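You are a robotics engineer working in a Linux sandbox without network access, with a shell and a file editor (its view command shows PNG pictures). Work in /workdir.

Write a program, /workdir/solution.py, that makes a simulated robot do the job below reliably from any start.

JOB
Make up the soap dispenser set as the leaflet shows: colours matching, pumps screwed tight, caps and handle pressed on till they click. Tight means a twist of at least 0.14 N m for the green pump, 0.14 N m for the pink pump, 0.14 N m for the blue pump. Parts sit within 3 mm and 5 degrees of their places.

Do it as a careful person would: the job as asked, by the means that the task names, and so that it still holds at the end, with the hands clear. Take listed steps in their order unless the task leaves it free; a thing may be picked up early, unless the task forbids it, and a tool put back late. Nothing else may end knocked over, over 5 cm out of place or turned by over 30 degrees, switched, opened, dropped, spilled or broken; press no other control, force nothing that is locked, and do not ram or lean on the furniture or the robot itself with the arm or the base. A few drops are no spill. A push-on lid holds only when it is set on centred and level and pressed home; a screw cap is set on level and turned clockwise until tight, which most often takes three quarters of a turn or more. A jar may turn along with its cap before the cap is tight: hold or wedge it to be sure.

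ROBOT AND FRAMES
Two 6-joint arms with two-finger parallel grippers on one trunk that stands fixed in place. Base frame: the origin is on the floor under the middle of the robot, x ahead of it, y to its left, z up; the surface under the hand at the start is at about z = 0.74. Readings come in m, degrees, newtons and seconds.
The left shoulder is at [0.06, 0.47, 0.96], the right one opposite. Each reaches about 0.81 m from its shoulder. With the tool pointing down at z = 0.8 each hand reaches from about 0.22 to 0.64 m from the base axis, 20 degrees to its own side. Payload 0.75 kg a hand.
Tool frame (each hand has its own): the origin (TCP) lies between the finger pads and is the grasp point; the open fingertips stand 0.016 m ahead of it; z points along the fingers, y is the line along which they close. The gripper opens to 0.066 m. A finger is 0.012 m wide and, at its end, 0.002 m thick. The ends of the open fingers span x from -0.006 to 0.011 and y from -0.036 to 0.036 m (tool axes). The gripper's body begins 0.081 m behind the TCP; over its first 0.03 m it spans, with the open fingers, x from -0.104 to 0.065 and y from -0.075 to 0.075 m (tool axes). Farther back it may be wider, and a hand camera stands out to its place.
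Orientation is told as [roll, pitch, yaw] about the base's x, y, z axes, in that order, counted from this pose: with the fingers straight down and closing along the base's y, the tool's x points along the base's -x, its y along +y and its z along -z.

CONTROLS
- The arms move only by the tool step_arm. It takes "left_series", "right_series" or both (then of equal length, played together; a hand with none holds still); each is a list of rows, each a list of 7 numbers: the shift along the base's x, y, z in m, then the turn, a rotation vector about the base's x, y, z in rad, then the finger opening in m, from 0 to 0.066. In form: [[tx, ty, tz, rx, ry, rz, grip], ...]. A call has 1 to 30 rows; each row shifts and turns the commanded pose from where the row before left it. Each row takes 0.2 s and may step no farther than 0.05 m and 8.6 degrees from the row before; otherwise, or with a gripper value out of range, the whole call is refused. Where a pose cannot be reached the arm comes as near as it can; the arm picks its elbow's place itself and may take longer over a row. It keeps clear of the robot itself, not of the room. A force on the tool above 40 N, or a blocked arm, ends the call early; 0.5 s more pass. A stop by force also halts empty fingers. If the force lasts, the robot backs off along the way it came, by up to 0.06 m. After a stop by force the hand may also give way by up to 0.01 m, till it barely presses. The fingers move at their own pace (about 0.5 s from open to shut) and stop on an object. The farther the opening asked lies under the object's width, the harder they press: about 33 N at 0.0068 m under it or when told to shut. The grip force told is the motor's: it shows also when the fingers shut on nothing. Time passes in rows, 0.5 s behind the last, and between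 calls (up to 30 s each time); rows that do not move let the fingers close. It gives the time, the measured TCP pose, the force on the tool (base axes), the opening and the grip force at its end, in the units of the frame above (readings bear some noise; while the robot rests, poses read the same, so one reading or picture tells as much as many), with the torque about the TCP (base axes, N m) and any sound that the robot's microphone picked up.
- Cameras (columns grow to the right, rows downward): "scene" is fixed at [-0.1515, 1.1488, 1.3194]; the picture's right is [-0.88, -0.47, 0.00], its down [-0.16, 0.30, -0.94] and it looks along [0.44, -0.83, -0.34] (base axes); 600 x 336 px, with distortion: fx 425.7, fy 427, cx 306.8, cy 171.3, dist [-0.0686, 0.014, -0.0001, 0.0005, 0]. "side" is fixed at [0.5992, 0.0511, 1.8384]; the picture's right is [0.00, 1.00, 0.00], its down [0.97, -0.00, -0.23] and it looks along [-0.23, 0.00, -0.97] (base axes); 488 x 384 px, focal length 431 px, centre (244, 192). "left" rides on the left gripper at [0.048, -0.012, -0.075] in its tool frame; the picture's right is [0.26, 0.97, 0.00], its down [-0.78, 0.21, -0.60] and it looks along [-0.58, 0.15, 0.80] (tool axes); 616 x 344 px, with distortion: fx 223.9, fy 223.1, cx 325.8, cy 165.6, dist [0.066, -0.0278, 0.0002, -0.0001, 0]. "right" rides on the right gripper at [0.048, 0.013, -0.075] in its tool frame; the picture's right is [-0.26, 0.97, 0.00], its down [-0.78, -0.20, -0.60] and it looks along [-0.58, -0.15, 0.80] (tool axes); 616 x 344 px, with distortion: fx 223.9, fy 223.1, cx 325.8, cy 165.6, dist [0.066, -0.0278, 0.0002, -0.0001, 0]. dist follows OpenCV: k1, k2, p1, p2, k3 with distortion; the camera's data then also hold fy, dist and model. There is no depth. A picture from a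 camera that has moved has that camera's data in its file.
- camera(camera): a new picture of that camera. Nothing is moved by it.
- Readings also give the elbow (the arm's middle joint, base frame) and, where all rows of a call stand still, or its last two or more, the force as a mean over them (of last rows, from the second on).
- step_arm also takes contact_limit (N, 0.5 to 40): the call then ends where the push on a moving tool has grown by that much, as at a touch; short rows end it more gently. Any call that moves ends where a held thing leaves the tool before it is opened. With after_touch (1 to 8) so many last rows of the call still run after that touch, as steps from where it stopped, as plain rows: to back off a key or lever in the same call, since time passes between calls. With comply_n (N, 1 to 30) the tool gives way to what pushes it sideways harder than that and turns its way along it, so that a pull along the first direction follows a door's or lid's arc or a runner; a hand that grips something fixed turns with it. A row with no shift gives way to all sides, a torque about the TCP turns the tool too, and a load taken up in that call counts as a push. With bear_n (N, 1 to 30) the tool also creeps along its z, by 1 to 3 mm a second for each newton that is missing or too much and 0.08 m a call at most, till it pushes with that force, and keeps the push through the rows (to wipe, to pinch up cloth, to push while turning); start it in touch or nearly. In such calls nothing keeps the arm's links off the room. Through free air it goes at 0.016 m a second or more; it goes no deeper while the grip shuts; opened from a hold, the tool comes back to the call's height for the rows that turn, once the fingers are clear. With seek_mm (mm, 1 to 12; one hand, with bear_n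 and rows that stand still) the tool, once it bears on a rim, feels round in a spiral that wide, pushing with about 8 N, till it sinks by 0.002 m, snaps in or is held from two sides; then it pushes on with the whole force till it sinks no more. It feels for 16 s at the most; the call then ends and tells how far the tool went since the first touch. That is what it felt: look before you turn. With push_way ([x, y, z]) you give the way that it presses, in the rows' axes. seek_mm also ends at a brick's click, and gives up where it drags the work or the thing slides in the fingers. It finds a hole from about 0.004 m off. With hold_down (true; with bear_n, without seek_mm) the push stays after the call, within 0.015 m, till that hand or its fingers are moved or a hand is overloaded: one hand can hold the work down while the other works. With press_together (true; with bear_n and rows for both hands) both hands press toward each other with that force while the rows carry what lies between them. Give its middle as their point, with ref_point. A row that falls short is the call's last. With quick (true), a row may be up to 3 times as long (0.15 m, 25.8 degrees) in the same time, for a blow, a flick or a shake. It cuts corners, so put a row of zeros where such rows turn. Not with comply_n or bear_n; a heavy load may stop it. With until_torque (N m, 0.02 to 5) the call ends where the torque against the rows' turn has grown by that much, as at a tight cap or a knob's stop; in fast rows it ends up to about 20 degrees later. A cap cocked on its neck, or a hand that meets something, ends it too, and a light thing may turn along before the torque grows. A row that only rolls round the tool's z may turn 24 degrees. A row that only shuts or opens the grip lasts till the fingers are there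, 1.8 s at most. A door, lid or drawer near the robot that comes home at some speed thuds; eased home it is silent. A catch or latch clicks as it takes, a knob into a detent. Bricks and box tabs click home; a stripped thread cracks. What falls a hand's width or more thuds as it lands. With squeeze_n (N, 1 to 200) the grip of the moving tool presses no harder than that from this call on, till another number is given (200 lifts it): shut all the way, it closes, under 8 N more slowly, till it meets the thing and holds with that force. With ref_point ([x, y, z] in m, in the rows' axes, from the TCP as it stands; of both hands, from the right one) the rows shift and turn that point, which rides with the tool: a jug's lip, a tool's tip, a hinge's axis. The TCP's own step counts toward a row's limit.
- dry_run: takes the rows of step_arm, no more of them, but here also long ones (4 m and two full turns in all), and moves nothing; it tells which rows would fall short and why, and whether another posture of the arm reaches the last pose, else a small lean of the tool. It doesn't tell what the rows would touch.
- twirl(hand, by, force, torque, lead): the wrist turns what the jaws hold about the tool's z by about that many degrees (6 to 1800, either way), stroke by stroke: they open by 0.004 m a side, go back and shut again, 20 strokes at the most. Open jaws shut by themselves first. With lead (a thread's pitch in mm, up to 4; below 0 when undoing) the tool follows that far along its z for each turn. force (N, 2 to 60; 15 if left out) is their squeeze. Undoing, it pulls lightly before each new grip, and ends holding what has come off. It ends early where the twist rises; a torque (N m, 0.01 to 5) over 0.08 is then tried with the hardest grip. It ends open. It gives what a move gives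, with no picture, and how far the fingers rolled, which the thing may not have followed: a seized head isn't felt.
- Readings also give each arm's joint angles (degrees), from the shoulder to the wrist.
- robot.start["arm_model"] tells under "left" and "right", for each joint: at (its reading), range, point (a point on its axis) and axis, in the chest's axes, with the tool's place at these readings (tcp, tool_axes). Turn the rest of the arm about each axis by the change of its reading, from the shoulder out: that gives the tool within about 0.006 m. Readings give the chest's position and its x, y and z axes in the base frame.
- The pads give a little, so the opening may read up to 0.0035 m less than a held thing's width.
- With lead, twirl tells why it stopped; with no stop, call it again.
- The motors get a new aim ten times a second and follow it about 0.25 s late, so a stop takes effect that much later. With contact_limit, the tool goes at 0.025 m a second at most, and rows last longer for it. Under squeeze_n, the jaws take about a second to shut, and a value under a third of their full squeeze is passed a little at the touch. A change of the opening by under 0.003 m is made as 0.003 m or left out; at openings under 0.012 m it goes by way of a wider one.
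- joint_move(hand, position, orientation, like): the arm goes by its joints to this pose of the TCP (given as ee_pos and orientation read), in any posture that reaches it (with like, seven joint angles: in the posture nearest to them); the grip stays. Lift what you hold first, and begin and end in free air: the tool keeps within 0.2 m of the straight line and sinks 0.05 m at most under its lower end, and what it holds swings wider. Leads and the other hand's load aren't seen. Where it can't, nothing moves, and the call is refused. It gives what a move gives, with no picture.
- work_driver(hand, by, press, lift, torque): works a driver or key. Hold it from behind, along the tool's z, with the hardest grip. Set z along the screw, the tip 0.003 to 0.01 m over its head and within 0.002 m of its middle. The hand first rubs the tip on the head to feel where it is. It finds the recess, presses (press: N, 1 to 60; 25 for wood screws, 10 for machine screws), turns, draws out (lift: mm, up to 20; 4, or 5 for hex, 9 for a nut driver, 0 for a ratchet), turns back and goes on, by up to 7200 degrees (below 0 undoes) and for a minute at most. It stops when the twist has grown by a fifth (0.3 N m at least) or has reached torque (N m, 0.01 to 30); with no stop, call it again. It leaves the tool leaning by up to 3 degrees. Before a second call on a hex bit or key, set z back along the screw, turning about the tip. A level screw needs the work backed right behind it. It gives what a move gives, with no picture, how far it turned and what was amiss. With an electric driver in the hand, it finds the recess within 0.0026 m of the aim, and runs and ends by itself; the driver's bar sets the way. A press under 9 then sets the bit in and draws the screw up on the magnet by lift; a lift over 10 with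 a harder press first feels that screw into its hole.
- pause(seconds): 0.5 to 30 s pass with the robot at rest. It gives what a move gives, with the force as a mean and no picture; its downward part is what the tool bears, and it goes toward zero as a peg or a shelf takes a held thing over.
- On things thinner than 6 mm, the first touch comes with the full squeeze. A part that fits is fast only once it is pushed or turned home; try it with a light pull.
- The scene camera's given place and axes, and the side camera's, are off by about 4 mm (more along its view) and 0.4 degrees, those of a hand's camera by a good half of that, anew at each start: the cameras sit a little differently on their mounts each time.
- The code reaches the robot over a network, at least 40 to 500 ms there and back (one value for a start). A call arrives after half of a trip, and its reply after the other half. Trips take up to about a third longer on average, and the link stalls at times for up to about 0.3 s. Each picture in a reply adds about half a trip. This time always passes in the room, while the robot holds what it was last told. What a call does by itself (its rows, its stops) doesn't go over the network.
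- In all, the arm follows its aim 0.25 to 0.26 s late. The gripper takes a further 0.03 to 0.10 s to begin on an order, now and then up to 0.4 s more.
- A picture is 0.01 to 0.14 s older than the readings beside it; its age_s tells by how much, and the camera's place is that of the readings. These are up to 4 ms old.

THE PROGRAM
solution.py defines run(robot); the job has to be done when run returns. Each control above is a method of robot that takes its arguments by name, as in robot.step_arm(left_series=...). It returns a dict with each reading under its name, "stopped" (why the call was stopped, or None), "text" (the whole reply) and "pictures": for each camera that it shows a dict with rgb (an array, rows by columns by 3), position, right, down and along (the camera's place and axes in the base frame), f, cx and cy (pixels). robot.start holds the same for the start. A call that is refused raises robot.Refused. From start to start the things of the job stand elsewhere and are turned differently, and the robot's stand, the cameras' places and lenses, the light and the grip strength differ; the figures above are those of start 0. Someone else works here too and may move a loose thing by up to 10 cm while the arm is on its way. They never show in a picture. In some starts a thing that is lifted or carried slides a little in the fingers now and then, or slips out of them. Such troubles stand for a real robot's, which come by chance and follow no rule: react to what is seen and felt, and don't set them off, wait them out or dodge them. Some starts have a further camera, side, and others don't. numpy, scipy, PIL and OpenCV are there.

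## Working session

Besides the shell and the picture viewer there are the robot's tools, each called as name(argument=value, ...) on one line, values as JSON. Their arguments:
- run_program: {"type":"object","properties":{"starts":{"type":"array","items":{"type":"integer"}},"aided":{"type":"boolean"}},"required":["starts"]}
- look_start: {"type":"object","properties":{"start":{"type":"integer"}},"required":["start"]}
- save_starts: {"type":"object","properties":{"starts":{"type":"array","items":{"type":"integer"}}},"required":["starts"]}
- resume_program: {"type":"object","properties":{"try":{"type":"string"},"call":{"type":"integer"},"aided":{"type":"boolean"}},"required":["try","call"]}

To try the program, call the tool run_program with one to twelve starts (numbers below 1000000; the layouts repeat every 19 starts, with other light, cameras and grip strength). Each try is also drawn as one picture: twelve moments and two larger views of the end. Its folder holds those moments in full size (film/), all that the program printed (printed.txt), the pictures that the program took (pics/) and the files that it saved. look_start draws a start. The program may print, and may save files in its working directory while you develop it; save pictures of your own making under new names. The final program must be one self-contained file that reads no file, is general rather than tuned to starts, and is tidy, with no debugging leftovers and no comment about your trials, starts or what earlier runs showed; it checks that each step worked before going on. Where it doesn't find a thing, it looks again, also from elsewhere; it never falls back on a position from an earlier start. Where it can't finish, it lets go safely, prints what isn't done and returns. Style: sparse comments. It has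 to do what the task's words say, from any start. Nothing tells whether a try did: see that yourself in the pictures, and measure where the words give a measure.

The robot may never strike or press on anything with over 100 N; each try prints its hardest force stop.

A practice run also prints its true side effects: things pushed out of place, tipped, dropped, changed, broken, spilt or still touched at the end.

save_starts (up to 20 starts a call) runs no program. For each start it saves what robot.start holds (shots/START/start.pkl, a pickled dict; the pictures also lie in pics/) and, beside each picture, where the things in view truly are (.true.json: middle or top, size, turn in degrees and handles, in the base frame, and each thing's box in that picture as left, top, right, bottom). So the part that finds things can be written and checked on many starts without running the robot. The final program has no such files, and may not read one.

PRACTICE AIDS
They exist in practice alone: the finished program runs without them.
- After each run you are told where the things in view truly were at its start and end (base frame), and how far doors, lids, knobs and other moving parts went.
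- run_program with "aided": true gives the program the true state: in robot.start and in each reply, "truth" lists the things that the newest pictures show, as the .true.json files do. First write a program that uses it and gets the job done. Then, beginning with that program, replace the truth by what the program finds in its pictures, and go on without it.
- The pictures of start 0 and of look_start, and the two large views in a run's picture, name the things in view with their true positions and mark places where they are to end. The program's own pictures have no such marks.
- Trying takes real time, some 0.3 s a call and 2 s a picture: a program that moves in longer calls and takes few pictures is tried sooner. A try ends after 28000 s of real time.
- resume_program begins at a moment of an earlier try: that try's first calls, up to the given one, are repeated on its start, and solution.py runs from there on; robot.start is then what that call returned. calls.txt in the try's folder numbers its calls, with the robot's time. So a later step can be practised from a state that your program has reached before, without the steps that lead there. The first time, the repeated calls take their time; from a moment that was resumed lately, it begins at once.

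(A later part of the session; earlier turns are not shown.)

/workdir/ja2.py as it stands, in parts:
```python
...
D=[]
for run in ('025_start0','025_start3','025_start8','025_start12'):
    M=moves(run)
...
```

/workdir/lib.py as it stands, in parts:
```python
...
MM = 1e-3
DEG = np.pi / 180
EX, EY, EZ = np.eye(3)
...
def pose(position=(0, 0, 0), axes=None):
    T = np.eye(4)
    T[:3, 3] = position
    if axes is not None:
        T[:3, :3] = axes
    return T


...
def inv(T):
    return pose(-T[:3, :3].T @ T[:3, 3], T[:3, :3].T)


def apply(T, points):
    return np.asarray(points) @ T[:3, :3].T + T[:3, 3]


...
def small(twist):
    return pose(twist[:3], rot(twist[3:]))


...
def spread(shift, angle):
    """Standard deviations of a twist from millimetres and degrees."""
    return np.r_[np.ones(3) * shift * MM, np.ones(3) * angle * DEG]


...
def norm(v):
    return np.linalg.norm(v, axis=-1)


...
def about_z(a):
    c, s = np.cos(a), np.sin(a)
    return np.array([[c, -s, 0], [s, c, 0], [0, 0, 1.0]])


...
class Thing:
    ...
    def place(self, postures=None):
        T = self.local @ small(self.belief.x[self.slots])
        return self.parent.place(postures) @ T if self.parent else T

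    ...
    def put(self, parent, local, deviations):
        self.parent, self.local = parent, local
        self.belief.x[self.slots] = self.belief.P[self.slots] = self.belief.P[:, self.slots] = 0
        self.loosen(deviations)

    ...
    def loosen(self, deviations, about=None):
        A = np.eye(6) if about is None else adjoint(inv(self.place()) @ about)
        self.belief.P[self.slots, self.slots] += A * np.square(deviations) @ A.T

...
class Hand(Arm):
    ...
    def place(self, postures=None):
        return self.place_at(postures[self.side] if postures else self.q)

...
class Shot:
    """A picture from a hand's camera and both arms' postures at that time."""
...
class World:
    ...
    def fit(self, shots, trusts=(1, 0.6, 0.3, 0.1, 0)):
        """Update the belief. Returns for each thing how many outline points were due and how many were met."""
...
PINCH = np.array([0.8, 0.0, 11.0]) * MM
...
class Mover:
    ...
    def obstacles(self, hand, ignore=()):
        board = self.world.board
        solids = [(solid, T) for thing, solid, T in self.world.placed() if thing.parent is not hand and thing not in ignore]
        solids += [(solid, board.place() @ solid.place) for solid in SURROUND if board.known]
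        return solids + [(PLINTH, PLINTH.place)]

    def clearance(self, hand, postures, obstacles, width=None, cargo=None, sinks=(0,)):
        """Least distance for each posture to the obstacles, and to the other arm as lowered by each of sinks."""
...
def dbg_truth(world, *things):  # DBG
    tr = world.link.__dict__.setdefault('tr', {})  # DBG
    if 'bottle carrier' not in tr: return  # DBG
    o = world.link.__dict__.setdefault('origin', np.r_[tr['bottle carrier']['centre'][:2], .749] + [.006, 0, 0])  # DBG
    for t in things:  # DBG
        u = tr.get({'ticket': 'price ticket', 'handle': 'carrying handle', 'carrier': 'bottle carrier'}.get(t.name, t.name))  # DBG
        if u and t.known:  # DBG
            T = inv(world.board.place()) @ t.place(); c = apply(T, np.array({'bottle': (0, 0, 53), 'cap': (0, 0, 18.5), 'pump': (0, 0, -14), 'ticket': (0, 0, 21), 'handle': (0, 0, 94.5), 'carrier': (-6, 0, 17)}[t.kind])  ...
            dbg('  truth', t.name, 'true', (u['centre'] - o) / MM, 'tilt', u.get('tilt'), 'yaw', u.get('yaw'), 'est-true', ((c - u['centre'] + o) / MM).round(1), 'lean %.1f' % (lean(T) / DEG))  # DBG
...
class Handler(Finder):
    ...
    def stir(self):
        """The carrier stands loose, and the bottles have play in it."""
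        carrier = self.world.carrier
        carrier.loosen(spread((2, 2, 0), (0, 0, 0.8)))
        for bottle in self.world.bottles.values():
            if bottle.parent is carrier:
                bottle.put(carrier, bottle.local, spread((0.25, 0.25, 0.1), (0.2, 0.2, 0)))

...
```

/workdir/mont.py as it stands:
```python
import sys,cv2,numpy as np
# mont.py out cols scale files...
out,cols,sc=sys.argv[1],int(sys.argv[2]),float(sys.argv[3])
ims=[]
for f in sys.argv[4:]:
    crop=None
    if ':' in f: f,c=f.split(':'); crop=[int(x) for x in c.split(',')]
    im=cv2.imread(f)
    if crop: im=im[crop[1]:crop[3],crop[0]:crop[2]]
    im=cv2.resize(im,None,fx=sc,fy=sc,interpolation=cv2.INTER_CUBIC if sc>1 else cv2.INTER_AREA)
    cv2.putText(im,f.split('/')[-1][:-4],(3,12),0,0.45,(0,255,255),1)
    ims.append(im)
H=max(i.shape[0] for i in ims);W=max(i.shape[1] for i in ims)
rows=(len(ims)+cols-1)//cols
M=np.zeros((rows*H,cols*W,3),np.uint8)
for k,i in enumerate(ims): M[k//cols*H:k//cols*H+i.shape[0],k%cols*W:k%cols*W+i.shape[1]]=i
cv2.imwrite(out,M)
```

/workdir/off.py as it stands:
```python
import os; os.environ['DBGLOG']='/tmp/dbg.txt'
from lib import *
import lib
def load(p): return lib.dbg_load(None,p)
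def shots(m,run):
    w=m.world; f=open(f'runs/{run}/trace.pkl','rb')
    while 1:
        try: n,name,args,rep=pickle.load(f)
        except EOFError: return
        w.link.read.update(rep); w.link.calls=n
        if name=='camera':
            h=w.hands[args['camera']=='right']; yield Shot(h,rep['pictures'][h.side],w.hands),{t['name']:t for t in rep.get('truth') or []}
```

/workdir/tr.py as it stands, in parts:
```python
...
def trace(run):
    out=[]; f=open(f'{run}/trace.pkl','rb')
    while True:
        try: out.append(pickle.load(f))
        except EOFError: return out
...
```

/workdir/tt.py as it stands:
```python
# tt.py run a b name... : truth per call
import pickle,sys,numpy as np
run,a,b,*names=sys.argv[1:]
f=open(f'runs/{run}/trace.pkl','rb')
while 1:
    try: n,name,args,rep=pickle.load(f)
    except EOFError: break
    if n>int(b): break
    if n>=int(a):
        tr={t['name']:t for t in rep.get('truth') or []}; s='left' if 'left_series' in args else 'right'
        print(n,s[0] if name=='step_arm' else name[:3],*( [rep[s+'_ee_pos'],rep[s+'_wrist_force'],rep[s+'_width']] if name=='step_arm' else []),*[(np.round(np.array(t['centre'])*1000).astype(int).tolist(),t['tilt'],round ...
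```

```bash
cd /workdir && sed -n '/CHECKPOINT blue bottle/,/TROUBLE/p' runs/027_start39/log.txt | cut -c1-150; python3 tt.py 027_start39 78 91 "blue bottle" | cut -c1-240; grep -h "^plan" runs/027*/log.txt | awk '{print $(NF-3-($NF=="body")), $0}' | sort -n | tail -22 | cut -d' ' -f2-
```

```text
CHECKPOINT blue bottle 63 time 174.5 14:15:35
plan blue bottle 46 left tilt 30 
travel left 2 28 [437.58 322.08 899.95] [-1.03 -2.57  0.21  0.28  0.04 -0.37]
fit 65 ['l'] boar:47/57 carr:8/8 tick:4/15 hand:93/122 blbo:88/133
  truth blue bottle true [ 75. 393.  53.] tilt 0 yaw 153.0 est-true [0.1 0.2 0.3] lean 0.0
   settle [  0.9   3.  -20.3  -0.3  -0.1   0.4]
   settle [-1.1  0.  -4.4 -0.   0.  -0.2]
   settle [ 0.7 -0.3  1.  -0.1 -0.5 -0.1]
   settle [  0.7  -0.3 -15.   -0.1  -0.5  -0.1]
   settle [-0.2 -1.6 -2.9  0.1 -0.   0. ]
   settle [-0.5 -3.   0.  -0.1  0.1 -0.2]
   settle [ 0.7 -0.6  1.  -0.3  0.   0.3]
gripped blue bottle 0.0323 33.1 [-0.52 -0.32 -1.13  0.11 -0.35 -0.01]
travel right 1 21 [ 300. -500. 1100.] [ 2.17  3.02  1.29 -0.21 -0.06  0.21]
travel left 3 47 [ 362.38 -127.06  913.4 ] [-0.4   1.58 -2.19  0.08  0.19 -0.01]
travel right 2 26 [ 375.43 -269.62  874.18] [ 0.8  -0.9   0.13  0.21  0.5  -0.07]
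fit 78 ['l', 'r'] boar:222/286 carr:88/95 tick:32/41 hand:43/68 pibo:29/51 blbo:142/193 grpu:110/144 pipu:24/36 grca:49/51
  truth blue bottle true [  0. -56.  99.] tilt 0 yaw 123.0 est-true [-0.4  0.6  0.5] lean 0.7
  truth carrier true [-6.  0. 17.] tilt 0 yaw -90.0 est-true [ 0.  -0.7  0. ] lean 0.0
   settle [ 0.4 -4.  -8.5 -0.7 -0.2 -0.2]
   settle [ 1.1  0.  -2.7 -0.2 -0.4  0.1]
   settle [ 0.8 -0.5  1.4 -0.5 -0.4  0.1]
   settle [ 0.5 -0.3  1.3 -0.5 -0.4  0.1]
enter blue bottle [ 3.41 -5.32  5.72] [ 4.9 -9.8  3.4]
enter blue bottle [-0.87 -0.8   4.87] [ 1.4 -1.6 -1.4]
enter blue bottle [1.44 1.1  6.26] [-3.6  7.8 -2.1]
enter blue bottle [-0.74 -1.7   4.42] [-2.   1.9  3.1]
TROUBLE 87 the blue bottle does not go in
78 cam ([360, -126, 848], 0, 123) 
79 l [0.3577, -0.1259, 0.9033] [-4.4, 7.0, 0.3] 0.0323 ([360, -129, 842], 0, 122) 
80 l [0.3581, -0.126, 0.8992] [-4.6, 10.7, -0.7] 0.0323 ([360, -129, 838], 0, 122) 
81 l [0.3583, -0.1261, 0.8993] [-3.8, 9.6, -0.2] 0.0323 ([360, -129, 838], 0, 123) 
82 l [0.3599, -0.1285, 0.896] [4.9, -9.8, 3.4] 0.0323 ([363, -133, 836], 2, 123) 
83 l [0.3556, -0.1243, 0.8952] [1.4, -1.6, -1.4] 0.0323 ([360, -130, 835], 4, 123) 
84 l [0.3573, -0.1227, 0.8966] [-3.6, 7.8, -2.1] 0.0323 ([363, -131, 836], 7, 123) 
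85 l [0.3554, -0.1252, 0.8948] [-2.0, 1.9, 3.1] 0.0323 ([363, -135, 835], 9, 126) 
86 l [0.3578, -0.1274, 0.9034] [3.4, -9.1, -1.4] 0.0323 ([366, -138, 844], 11, 126) 
87 l [0.3583, -0.1284, 0.9103] [2.7, -5.3, -2.1] 0.0323 ([366, -140, 851], 11, 126) 
88 l [0.3578, -0.126, 0.9095] [-3.7, 9.0, -1.7] 0.0323 ([363, -135, 849], 8, 126) 
89 r [0.34, -0.2675, 0.8765] [4.2, 0.7, -2.9] 0.066 ([364, -135, 849], 8, 126) 
90 cam ([364, -135, 849], 8, 126) 
91 cam ([364, -135, 849], 8, 126) 
plan ticket 49 right tilt 15 
plan green bottle 50 left tilt 38 
plan handle 53 left tilt 32 
plan green pump 54 right tilt 30 
plan blue bottle 55 left tilt 38 
plan pink cap 55 right tilt 30 
plan blue bottle 56 left tilt 38 
plan pink bottle 56 left tilt 45 
plan ticket 61 right tilt 30 
plan green pump 63 right tilt 30 
plan pink bottle 66 left tilt 22 
plan green cap 67 right tilt 30 
plan blue bottle 81 left tilt 52 
plan handle 123 left tilt 90 
plan handle 140 left tilt 90 
plan handle 141 left tilt 90 
plan handle 179 left tilt 90 
plan handle 179 left tilt 90 
plan handle 180 left tilt 90 
plan handle 180 left tilt 90 
plan pink bottle 211 left tilt 105 
plan pink bottle 211 left tilt 105 
```

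```bash
cd /workdir
for s in 84 40 43 42 45; do echo == $s; sed -n '/CHECKPOINT ticket/,/CHECKPOINT handle/p' runs/027_start$s/log.txt | grep -E "^plan|^gripped|truth ticket|^enter|^lower|TROUBLE|corners" | head -14| cut -c1-130; done
```

```text
== 84
plan ticket 38 left tilt 9 
  truth ticket true [150.  20.  21.] tilt 0 yaw -90.0 est-true [ 0.2 -0.1  0. ] lean 0.7
gripped ticket 0.0018 32.3 [-1.57  1.37 -1.57  0.46  0.18 -0.04]
  truth ticket true [-39.  -5.  70.] tilt 15 yaw -91.0 est-true [-0.2 -0.5 -0.2] lean 14.2
enter ticket [ 0.35  0.13 -4.05] [ 0.6 -0.5  2.6]
lower ticket [ 0.79 -0.89  3.77] [-2.2  0.   6.9]
lower ticket [0.75 1.64 5.48] [-3.3 10.1  7.9]
TROUBLE 470 the ticket does not go in
  truth ticket true [-38.  -8.  73.] tilt 16 yaw -91.0 est-true [-0.4  0.4  0. ] lean 14.5
enter ticket [-0.24  0.91 -4.66] [-1.7  1.4  3.1]
lower ticket [ 0.78 -0.58  4.3 ] [-1.9  2.8  7.1]
lower ticket [1.49 0.99 6.24] [-5.2 11.3 10.4]
TROUBLE 482 the ticket does not go in
  truth ticket true [-38.  -7.  72.] tilt 16 yaw -91.0 est-true [ 0.1 -0.4 -0.1] lean 15.5
== 40
plan ticket 37 right tilt 12 
  truth ticket true [150.  20.  21.] tilt 0 yaw -90.0 est-true [-0.1  0.3  0.1] lean 0.6
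gripped ticket 0.002 33.6 [ 0.16  0.   -0.84  0.06  0.24 -0.06]
TROUBLE 428 the carrier has been moved
TROUBLE 436 the carrier has been moved
TROUBLE 444 the carrier has been moved
TROUBLE 452 the carrier has been moved
TROUBLE 460 the carrier has been moved
TROUBLE 471 the carrier has been moved
  truth ticket true [-41.   9.  79.] tilt 15 yaw -93.0 est-true [-0.5 -0.1  0.3] lean 13.8
enter ticket [-0.23  2.03 -3.74] [-0.7  0.3  1.7]
lower ticket [-0.24  1.9   2.45] [-1.1  1.3  6. ]
lower ticket [ 0.05 -1.8   4.49] [ -4.9 -10.2   6.4]
TROUBLE 488 the carrier has been moved
== 43
plan ticket 38 right tilt 9 
  truth ticket true [150.  20.  21.] tilt 0 yaw -90.0 est-true [0.  0.2 0. ] lean 0.8
gripped ticket 0.0019 33.4 [-1.78  1.36 -0.44 -0.45  0.21  0.19]
TROUBLE 493 the carrier has been moved
TROUBLE 500 the carrier has been moved
TROUBLE 506 the carrier has been moved
TROUBLE 514 the carrier has been moved
TROUBLE 522 the carrier has been moved
TROUBLE 528 the carrier has been moved
TROUBLE 534 the carrier has been moved
== 42
plan ticket 42 left tilt 9 
  truth ticket true [150.  20.  21.] tilt 0 yaw -90.0 est-true [-1.5  0.6 -0.2] lean 4.4
gripped ticket 0.0018 29.5 [-0.25  1.5  -0.67  0.3  -0.1   0.36]
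TROUBLE 505 the carrier has been moved
TROUBLE 512 the carrier has been moved
TROUBLE 519 the carrier has been moved
TROUBLE 526 the carrier has been moved
TROUBLE 534 the carrier has been moved
TROUBLE 542 the carrier has been moved
TROUBLE 548 the carrier has been moved
== 45
plan ticket 49 right tilt 15 
  truth ticket true [150.  20.  21.] tilt 0 yaw -90.0 est-true [-0.   0.3  0. ] lean 1.0
gripped ticket 0.0018 32.4 [-0.99  0.17 -1.9   0.24  0.09  0.25]
  truth ticket true [-46.   5.  66.] tilt 15 yaw -93.0 est-true [-0.2 -0.1  0.1] lean 15.4
enter ticket [ 0.41 -1.42 -5.21] [-0.4 -0.3  1.8]
lower ticket [0.82 0.18 2.22] [-0.1 -0.2  3.8]
lower ticket [ 1.94 -2.68  2.97] [-4.7 -9.3  8.5]
  truth ticket true [-43.   8.  40.] tilt 14 yaw -93.0 est-true [-0.  -1.1 -2.2] lean 14.5
corners [ 0.03 33.07  3.68] [ -2.44 -34.7   19.35]
  truth ticket true [-39.   3.  27.] tilt 0 yaw -91.0 est-true [-0.5 -0.3  0.4] lean 0.3
```

```bash
cd /workdir && python3 tt.py 027_start84 460 471 "ticket" "cap" "carrier" | cut -c1-260; cat t21.py; ls runs/027_start84/ov | tail -30 | tr '\n' ' '
```

```text
460 cam ([321, 24, 819], 15, -91) ([368, 83, 884], 0, 131) ([365, 26, 884], 0, 60) ([360, -33, 884], 0, -115) ([358, 26, 766], 0, -94) 
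461 cam ([321, 25, 819], 15, -91) ([368, 83, 884], 0, 131) ([365, 26, 884], 0, 60) ([360, -33, 884], 0, -115) ([358, 26, 766], 0, -94) 
462 l [0.3125, 0.0457, 0.8489] [0.4, -1.5, 0.8] 0.0018 ([321, 30, 816], 16, -91) ([368, 83, 884], 0, 131) ([365, 26, 884], 0, 60) ([360, -33, 884], 0, -115) ([358, 26, 766], 0, -94) 
463 l [0.314, 0.045, 0.8393] [1.0, -0.8, 2.1] 0.0018 ([323, 29, 806], 16, -91) ([368, 83, 884], 0, 131) ([365, 26, 884], 0, 60) ([360, -33, 884], 0, -115) ([358, 26, 766], 0, -94) 
464 l [0.3127, 0.0463, 0.8324] [2.0, -3.1, 1.2] 0.0018 ([321, 30, 799], 16, -91) ([368, 83, 884], 0, 131) ([365, 26, 884], 0, 60) ([360, -33, 884], 0, -115) ([358, 26, 766], 0, -94) 
465 l [0.3134, 0.046, 0.8319] [1.2, -1.7, 1.4] 0.0018 ([322, 30, 799], 16, -91) ([368, 83, 884], 0, 131) ([365, 26, 884], 0, 60) ([360, -33, 884], 0, -115) ([358, 26, 766], 0, -94) 
466 l [0.314, 0.0465, 0.8251] [0.6, -0.5, 2.6] 0.0018 ([322, 31, 792], 16, -91) ([368, 83, 884], 0, 131) ([365, 26, 884], 0, 60) ([360, -33, 884], 0, -115) ([358, 26, 766], 0, -94) 
467 l [0.3143, 0.0457, 0.8239] [-2.2, 0.0, 6.9] 0.0018 ([322, 30, 791], 15, -92) ([368, 83, 884], 0, 131) ([365, 25, 884], 0, 60) ([360, -33, 884], 0, -115) ([358, 26, 766], 0, -94) 
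468 l [0.3136, 0.0388, 0.8247] [-3.3, 10.1, 7.9] 0.0018 ([322, 23, 792], 16, -91) ([368, 83, 884], 0, 131) ([365, 19, 885], 3, 60) ([360, -33, 884], 0, -115) ([358, 26, 766], 0, -94) 
469 l [0.3131, 0.0388, 0.8252] [1.8, -2.9, -2.4] 0.0018 ([322, 23, 792], 16, -91) ([368, 83, 884], 0, 131) ([364, 19, 885], 4, 60) ([360, -33, 884], 0, -114) ([358, 26, 766], 0, -94) 
470 l [0.3133, 0.0396, 0.838] [0.4, 0.6, -2.9] 0.0018 ([322, 24, 805], 16, -91) ([368, 83, 884], 0, 131) ([365, 26, 884], 0, 61) ([360, -33, 884], 0, -114) ([358, 26, 766], 0, -94) 
471 l [0.3125, 0.039, 0.8546] [-0.9, 0.1, -3.0] 0.0018 ([321, 23, 821], 16, -91) ([368, 83, 884], 0, 131) ([365, 26, 884], 0, 61) ([360, -33, 884], 0, -114) ([358, 26, 766], 0, -94) 
from ks import *
w,job=setup(8)
for t in w.things[4:]: t.put(*w.seat(t),np.zeros(6))
ob=[(s,T) for t,s,T in w.placed() if t is not w.ticket]
def cl(T,width=.003):
    f=apply(T,np.vstack([finger_points(width)]+finger_pieces(width))); p=apply(T,PALM[:,:3])
    return min(s.distance((f-U[:3,3])@U[:3,:3]).min() for s,U in ob)/MM, min((s.distance((p-U[:3,3])@U[:3,:3])-PALM[:,3]).min() for s,U in ob)/MM
seat=w.carrier.place()@w.seat(w.ticket)[1]
for slant,phi in ((7,0),(10,0),(13,0),(8,12),(8,20)):
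  print('slant',slant,'phi',phi)
  for aside,h in ((-22,42.5),(0,42.5),(22,42.5),(31,42.5),(31,39),(33,36)):
    o=[]
    for tilt in (-20,-10,0,10,20,30,40,50,60,70,80):
        goal=seat@pose(EZ*(9 if phi==0 else 6)*MM)@turn(EY,-slant*DEG)@pose(EY*-.035)@turn(EX,phi*DEG)@pose(EY*.035)
        G=pose((0,aside*MM,h*MM),facing(-90*DEG,(tilt+phi)*DEG))@pose(-PINCH)
        o.append('%d:%.0f/%.0f'%(tilt,*cl(goal@G)))
    print('  ',aside,h,' '.join(o))
0340r.jpg 0342r.jpg 0354r.jpg 0357r.jpg 0367l.jpg 0368r.jpg 0385r.jpg 0388r.jpg 0398l.jpg 0399r.jpg 0409r.jpg 0412r.jpg 0427l.jpg 0428r.jpg 0444r.jpg 0448l.jpg 0460l.jpg 0461r.jpg 0473l.jpg 0474r.jpg 0485l.jpg 0486r.jpg 0499l.jpg 0500r.jpg 0512l.jpg 0513r.jpg 0524l.jpg 0525r.jpg 0537l.jpg 0538r.jpg 
```

```bash
cd /workdir && python3 mont.py m1.png 1 1 runs/027_start45/ov/0471l.jpg runs/027_start45/ov/0472r.jpg
```

```text
(no output)
```

View /workdir/m1.png

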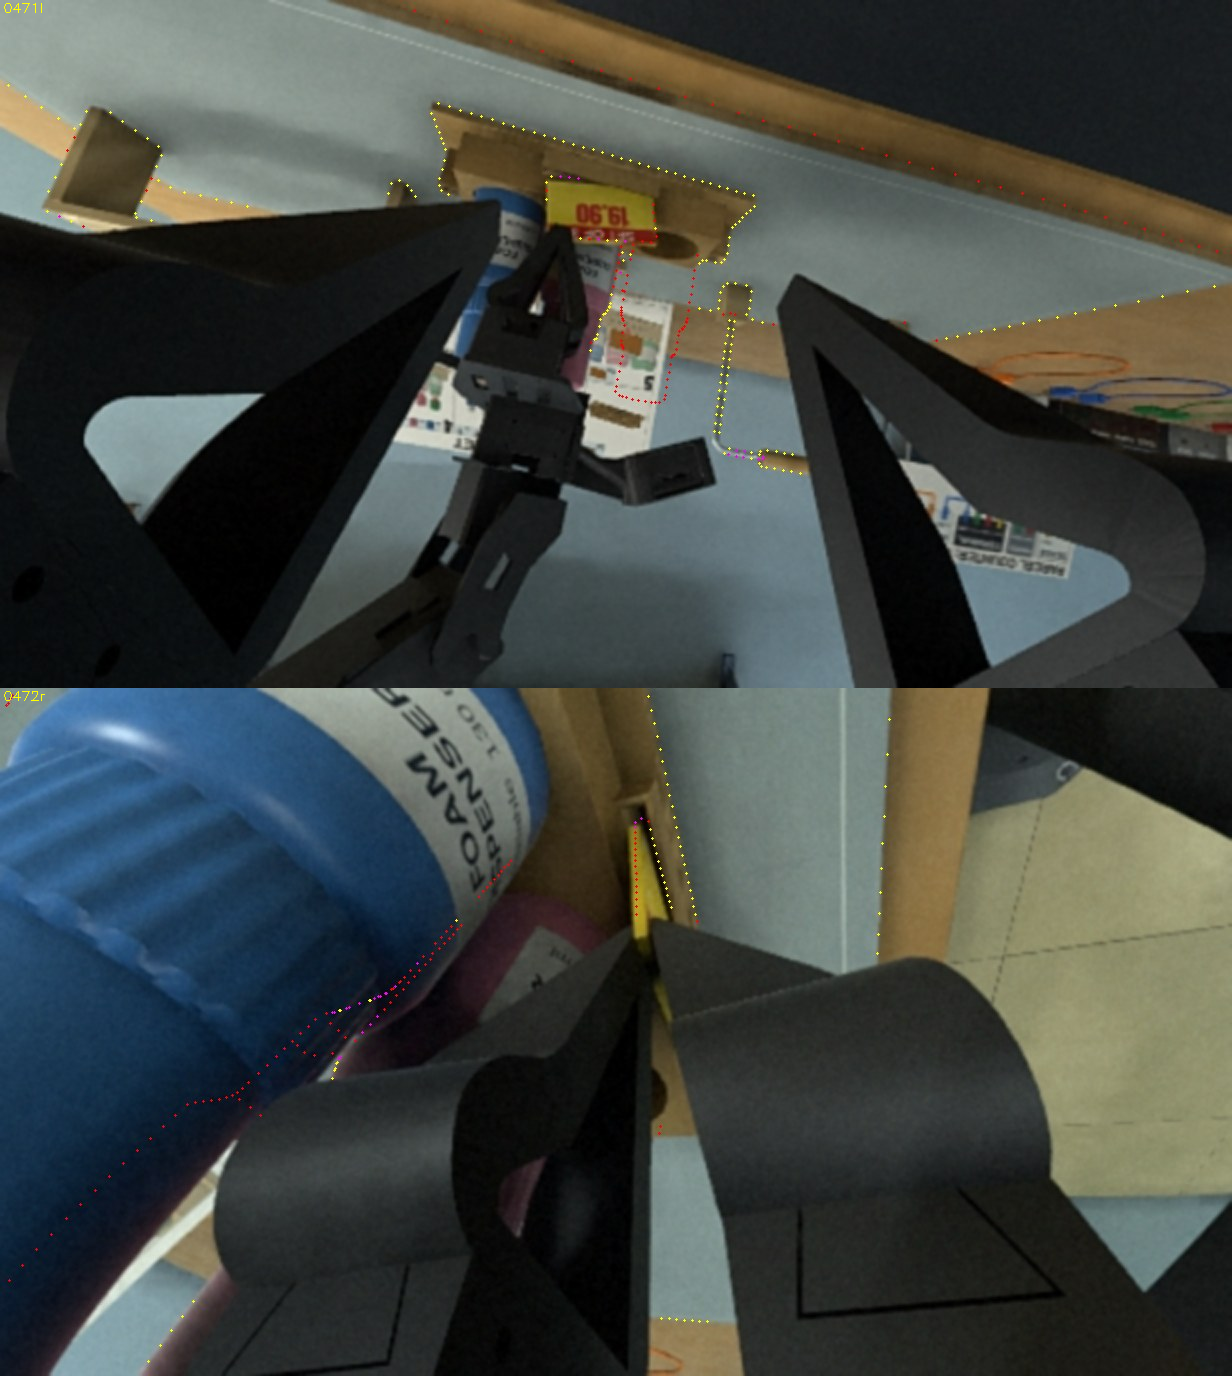

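```bash
cd /workdir && cat > t31.py <<'E'
from off import *
import pickle,glob
def reads(run):
    f=open(f'runs/{run}/trace.pkl','rb')
    while 1:
        try: yield pickle.load(f)
        except EOFError: return
for run,ck,calls in (('027_start84',444,(466,467,468,479,480)),('027_start45',447,(468,469,470)),('027_start40',413,(484,485,486))):
    j=load(f'{run}/ck_{ck}.pkl'); w=j.world
    for n,name,args,rep in reads(run):
        if n in calls:
            w.link.read.update(rep); h=w.hands['right_series' in args]; T=h.place()
            o=[]
            for c,cap in w.caps.items():
                a=np.linspace(0,2*np.pi,72); rim=np.r_[np.c_[15*np.cos(a),15*np.sin(a),37+0*a],np.c_[17.8*np.cos(a),17.8*np.sin(a),34.2+0*a]]*MM
                p=apply(inv(T)@cap.place(),rim)/MM
                o.append((c,p[p[:,2].argmin()].round(0),p[:72].mean(0).round(0)))
            print(run,n,h.side,rep[h.side+'_wrist_force'],'model',(j.clearance(h,[h.q],j.obstacles(h,[w.ticket]),.003,sinks=())/MM).round(1),*o[1],'|',*o[0 if h.side=='left' else 2])
E
python3 t31.py
```

```text
027_start84 466 left [0.6, -0.5, 2.6] model [8.1] pink [-23.  47. -72.] [-17.  60. -70.] | green [ 35.  45. -68.] [ 41.  58. -66.]
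027_start84 467 left [-2.2, 0.0, 6.9] model [7.1] pink [-23.  47. -73.] [-17.  60. -71.] | green [ 35.  45. -69.] [ 41.  58. -67.]
027_start84 468 left [-3.3, 10.1, 7.9] model [7.8] pink [-15.  47. -72.] [ -9.  60. -69.] | green [ 42.  45. -68.] [ 49.  58. -65.]
027_start84 479 left [-1.9, 2.8, 7.1] model [6.9] pink [-21.  46. -73.] [-15.  59. -71.] | green [ 36.  44. -69.] [ 43.  57. -66.]
027_start84 480 left [-5.2, 11.3, 10.4] model [8.1] pink [-14.  46. -72.] [ -7.  59. -69.] | green [ 44.  44. -67.] [ 50.  57. -64.]
027_start45 468 right [-0.4, -0.3, 1.8] model [7.7] pink [-22. -44. -71.] [-27. -58. -69.] | blue [ 36. -43. -74.] [ 31. -57. -71.]
027_start45 469 right [-0.1, -0.2, 3.8] model [7.2] pink [-19. -45. -73.] [-26. -59. -70.] | blue [ 37. -43. -76.] [ 32. -57. -73.]
027_start45 470 right [-4.7, -9.3, 8.5] model [6.7] pink [-14. -43. -74.] [-19. -57. -71.] | blue [ 44. -42. -76.] [ 39. -56. -74.]
027_start40 484 right [-0.7, 0.3, 1.7] model [9.7] pink [-20. -43. -71.] [-19. -58. -68.] | blue [ 39. -43. -69.] [ 40. -58. -67.]
027_start40 485 right [-1.1, 1.3, 6.0] model [7.5] pink [-21. -44. -73.] [-19. -59. -71.] | blue [ 39. -44. -72.] [ 39. -59. -70.]
027_start40 486 right [-4.9, -10.2, 6.4] model [8.8] pink [-15. -44. -72.] [-13. -58. -70.] | blue [ 44. -43. -70.] [ 46. -58. -68.]
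```

```bash
cd /workdir && python3 mont.py m1.png 2 0.75 runs/027_start44/ov/1007l.jpg runs/027_start44/ov/1019l.jpg runs/027_start44/ov/1020r.jpg runs/027_start45/ov/0490l.jpg
```

```text
(no output)
```

View /workdir/m1.png

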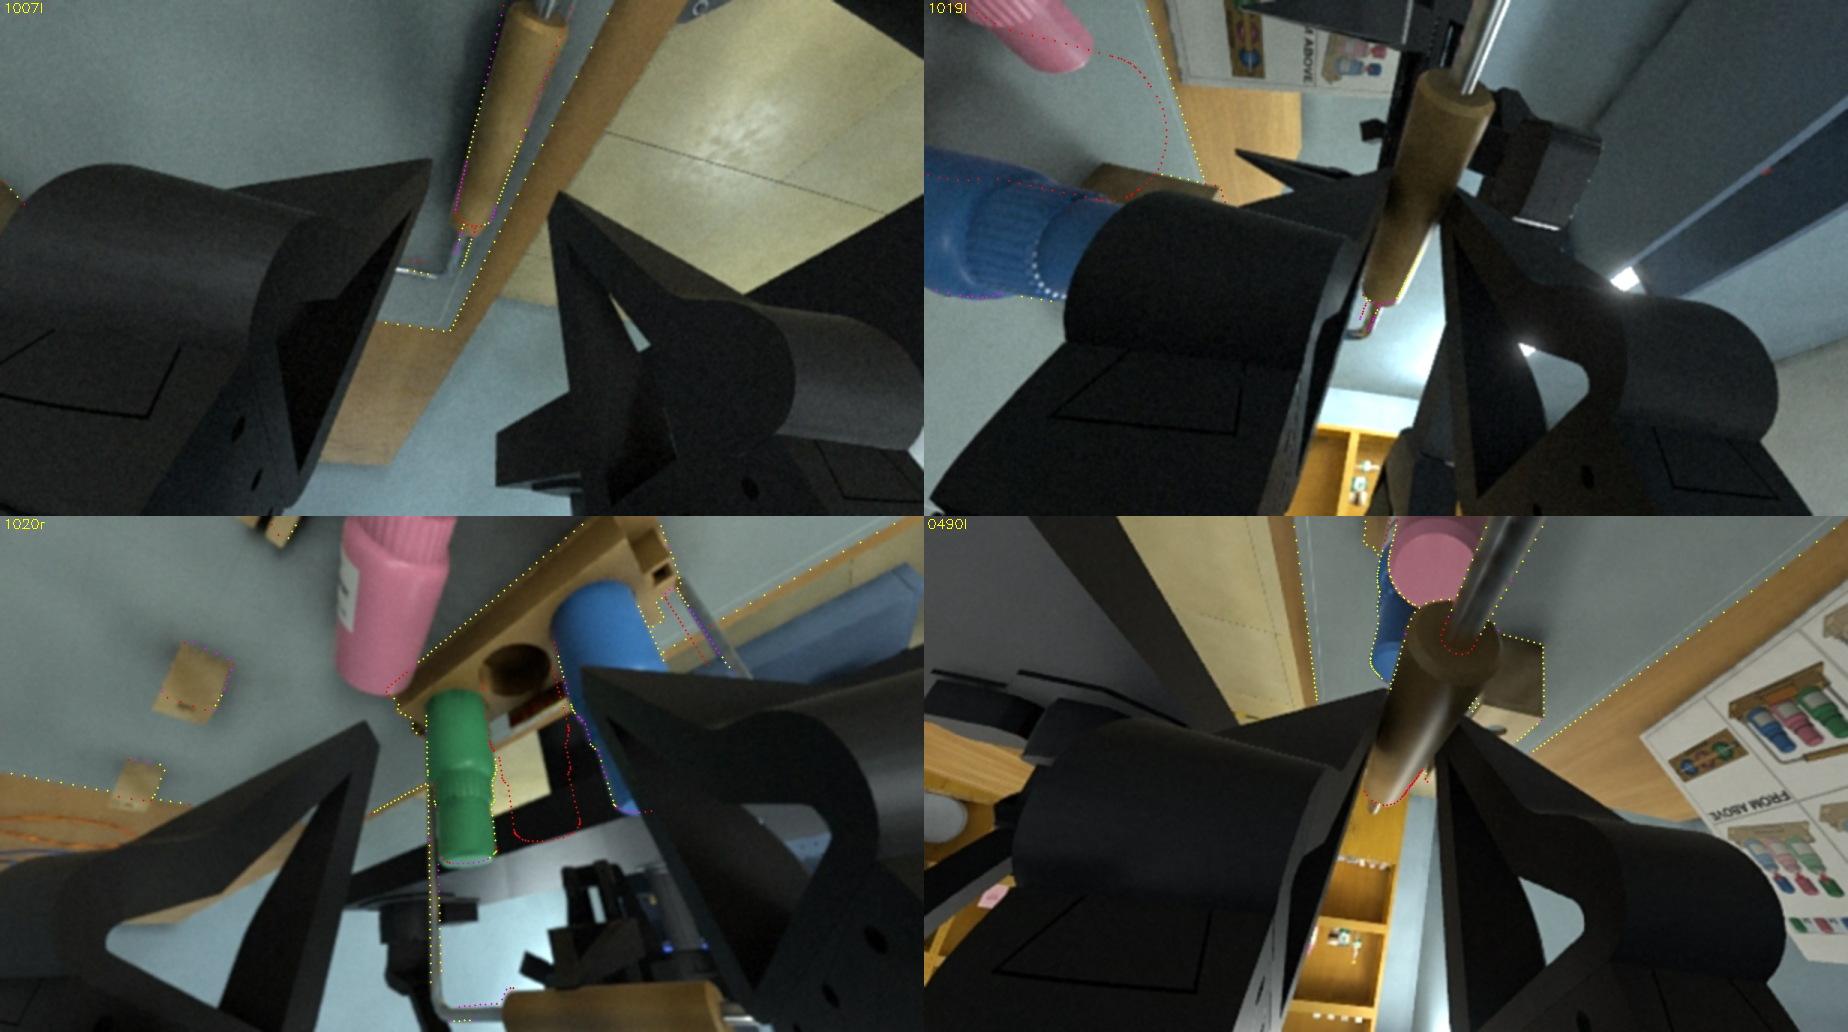

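```bash
cd /workdir && cp -r dev dev_027 && cat > t32.py <<'E'
# handle fit accuracy on recorded pairs
from off import *
import glob,copy
lib.dbg_fit=lambda *a:None
rng=np.random.default_rng(0); E=[]
for run in ('025_start0','025_start12','026_start36','027_start44','027_start45'):
    ck=max(int(s.split('_')[-1][:-4]) for s in glob.glob(f'runs/{run}/ck_*.pkl'))
    j=load(f'{run}/ck_{ck}.pkl'); w=j.world; prev=None
    import pickle
    f=open(f'runs/{run}/trace.pkl','rb')
    while 1:
        try: n,name,args,rep=pickle.load(f)
        except EOFError: break
        if n<=ck or name!='camera': continue
        w.link.read.update(rep); w.link.calls=n; h=w.hands[args['camera']=='right']; s=Shot(h,rep['pictures'][h.side],w.hands); tr={t['name']:t for t in rep['truth']}
        if prev and prev.number==n-1 and 'carrying handle' in tr and 'bottle carrier' in tr:
            u=tr['carrying handle']; holder=min(w.hands,key=lambda h:h.width)
            if holder.width>.03: continue
            c=apply(w.board.place(),np.array(u['centre'])-w.link.origin); T=pose(c,about_z((u['yaw']+90)*DEG))@pose(-EZ*.0945)
            x,P=w.belief.x.copy(),w.belief.P.copy(); o=[]
            for k in range(6):
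                w.belief.x,w.belief.P=x.copy(),P.copy(); j.stir(); A=holder.place()@pose(PINCH)
                sd=spread((2.5,.7,2.5),(1.5,2,1.5)); U=A@small(rng.normal(0,1,6)*sd*.8)@inv(A)@T
                w.handle.put(holder,inv(holder.place())@U,np.zeros(6)); w.handle.loosen(spread((2.5,1,2.5),(2,4,2)),A)
                seen=w.fit([prev,s]); e=(apply(w.handle.place(),EZ*.0945)-c)/MM; o.append(np.r_[e,apply(w.handle.place(),[EY*.098,-EY*.098])[:,:2].ravel()/MM,seen[w.handle][::-1]])
            o=np.array(o); E+=list(norm(o[:,:2])); print(run,n,'err',np.median(o[:,:3],0).round(1),'tip spread',np.ptp(o[:,3:7],axis=0).round(1),'met',o[:,7].astype(int),int(o[0,8]))
        prev=s
print(np.percentile(E,[50,75,90,100]).round(2))
E
python3 t32.py
```

```text
025_start0 589 err [-0.5  1.3  0.4] tip spread [2.3 9.3 1.2 9. ] met [29 32 30 30 31 26] 137
025_start0 599 err [-0.1  0.6 -2. ] tip spread [ 9.9 11.2 13.9 10.1] met [26 23 34 33 29 30] 133
025_start0 615 err [-1.2  0.1  1.5] tip spread [ 7.4 11.5 12.4 10.2] met [23 33 24 30 28 28] 120
025_start12 645 err [ 0.5 -0.3  0.6] tip spread [12.1 11.7  8.5 13.1] met [10  4 15 11  3  3] 124
026_start36 493 err [-0.3  2.6  3.4] tip spread [4.6 2.7 5.2 2.5] met [23 24 19 28 24 23] 60
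026_start36 510 err [ 0.8 -0.9 -4.7] tip spread [6.5 3.  2.  3.1] met [26 24 25 25 26 25] 96
027_start44 1020 err [0.2 2.7 2.3] tip spread [ 5.3  9.2 11.4  8.6] met [11 10 11 12 10  8] 84
027_start44 1038 err [-0.5 -1.2  1.2] tip spread [5.1 5.5 2.5 5.6] met [ 8 12 14  9 13 14] 59
027_start44 1050 err [-0.1 -1.8  1. ] tip spread [7.4 4.2 5.9 4.3] met [11  9 11  9 11 11] 65
027_start44 1060 err [ 0.7 -6.4 -5.1] tip spread [4.6 8.5 8.  7.8] met [4 5 4 6 6 5] 34
027_start44 1093 err [ 0.4  0.3 -0.2] tip spread [9.7 8.8 5.1 8.9] met [3 0 0 4 0 1] 89
027_start44 1106 err [-0.4  2.9  0.1] tip spread [ 7.9 11.6  9.  11.8] met [4 0 3 0 1 1] 64
027_start45 491 err [-1.1 -2.1  1.7] tip spread [14.3  7.6  9.   8. ] met [4 3 3 3 5 3] 34
[ 2.8   4.17  5.81 12.87]
```

```bash
cd /workdir && sed -i "s/^        if n<=ck or name!='camera': continue/        w.link.read.update(rep)\n        if n<=ck or name!='camera': continue/" t32.py && python3 t32.py
```

```text
025_start0 589 err [ 0.3  0.  -0.1] tip spread [0.4 0.5 0.3 0.5] met [158 162 156 162 154 154] 238
025_start0 599 err [ 0.6  2.1 -0.3] tip spread [2.  4.5 2.2 4.7] met [147 139 132 145 139 130] 242
025_start0 615 err [0.4 1.2 0.5] tip spread [0.1 0.7 0.2 0.7] met [146 143 147 147 147 148] 228
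025_start12 645 err [-0.6 -0.3 -0.3] tip spread [0.7 1.6 0.8 1.6] met [153 149 152 149 147 144] 238
026_start36 493 err [ 1.  -0.4 -0. ] tip spread [3.2 0.9 3.1 0.8] met [213 213 206 212 211 213] 235
026_start36 510 err [ 1.  -0.  -0.6] tip spread [1.1 0.1 0.8 0.1] met [215 210 210 212 214 213] 252
027_start44 1020 err [-0.5  0.4 -1. ] tip spread [0.6 0.8 1.8 0.9] met [111 124 123 115 124 123] 157
027_start44 1038 err [ 1.9  1.3 -1. ] tip spread [8.5 0.3 3.2 0.6] met [139 142 141 136 114 109] 174
027_start44 1050 err [-3.7  1.2 -1.9] tip spread [9.4 0.9 5.4 0.6] met [114 118 149 114 148 122] 168
027_start44 1060 err [ 0.9  1.5 -1.4] tip spread [13.8  6.2 10.1  5.7] met [168 135 166 166 122 119] 212
027_start44 1093 err [ 0.1 -1.2 -0.1] tip spread [0.3 0.6 0.3 0.6] met [205 191 193 203 197 208] 271
027_start44 1106 err [-0.  -1.8 -0.5] tip spread [1.8 0.5 9.3 0.3] met [224 217  85 218 216 216] 280
027_start45 491 err [ 0.1 -0.2  0.1] tip spread [6.7 1.1 3.2 1. ] met [138 134 135 135 136 135] 199
[1.3  2.1  3.32 8.47]
```

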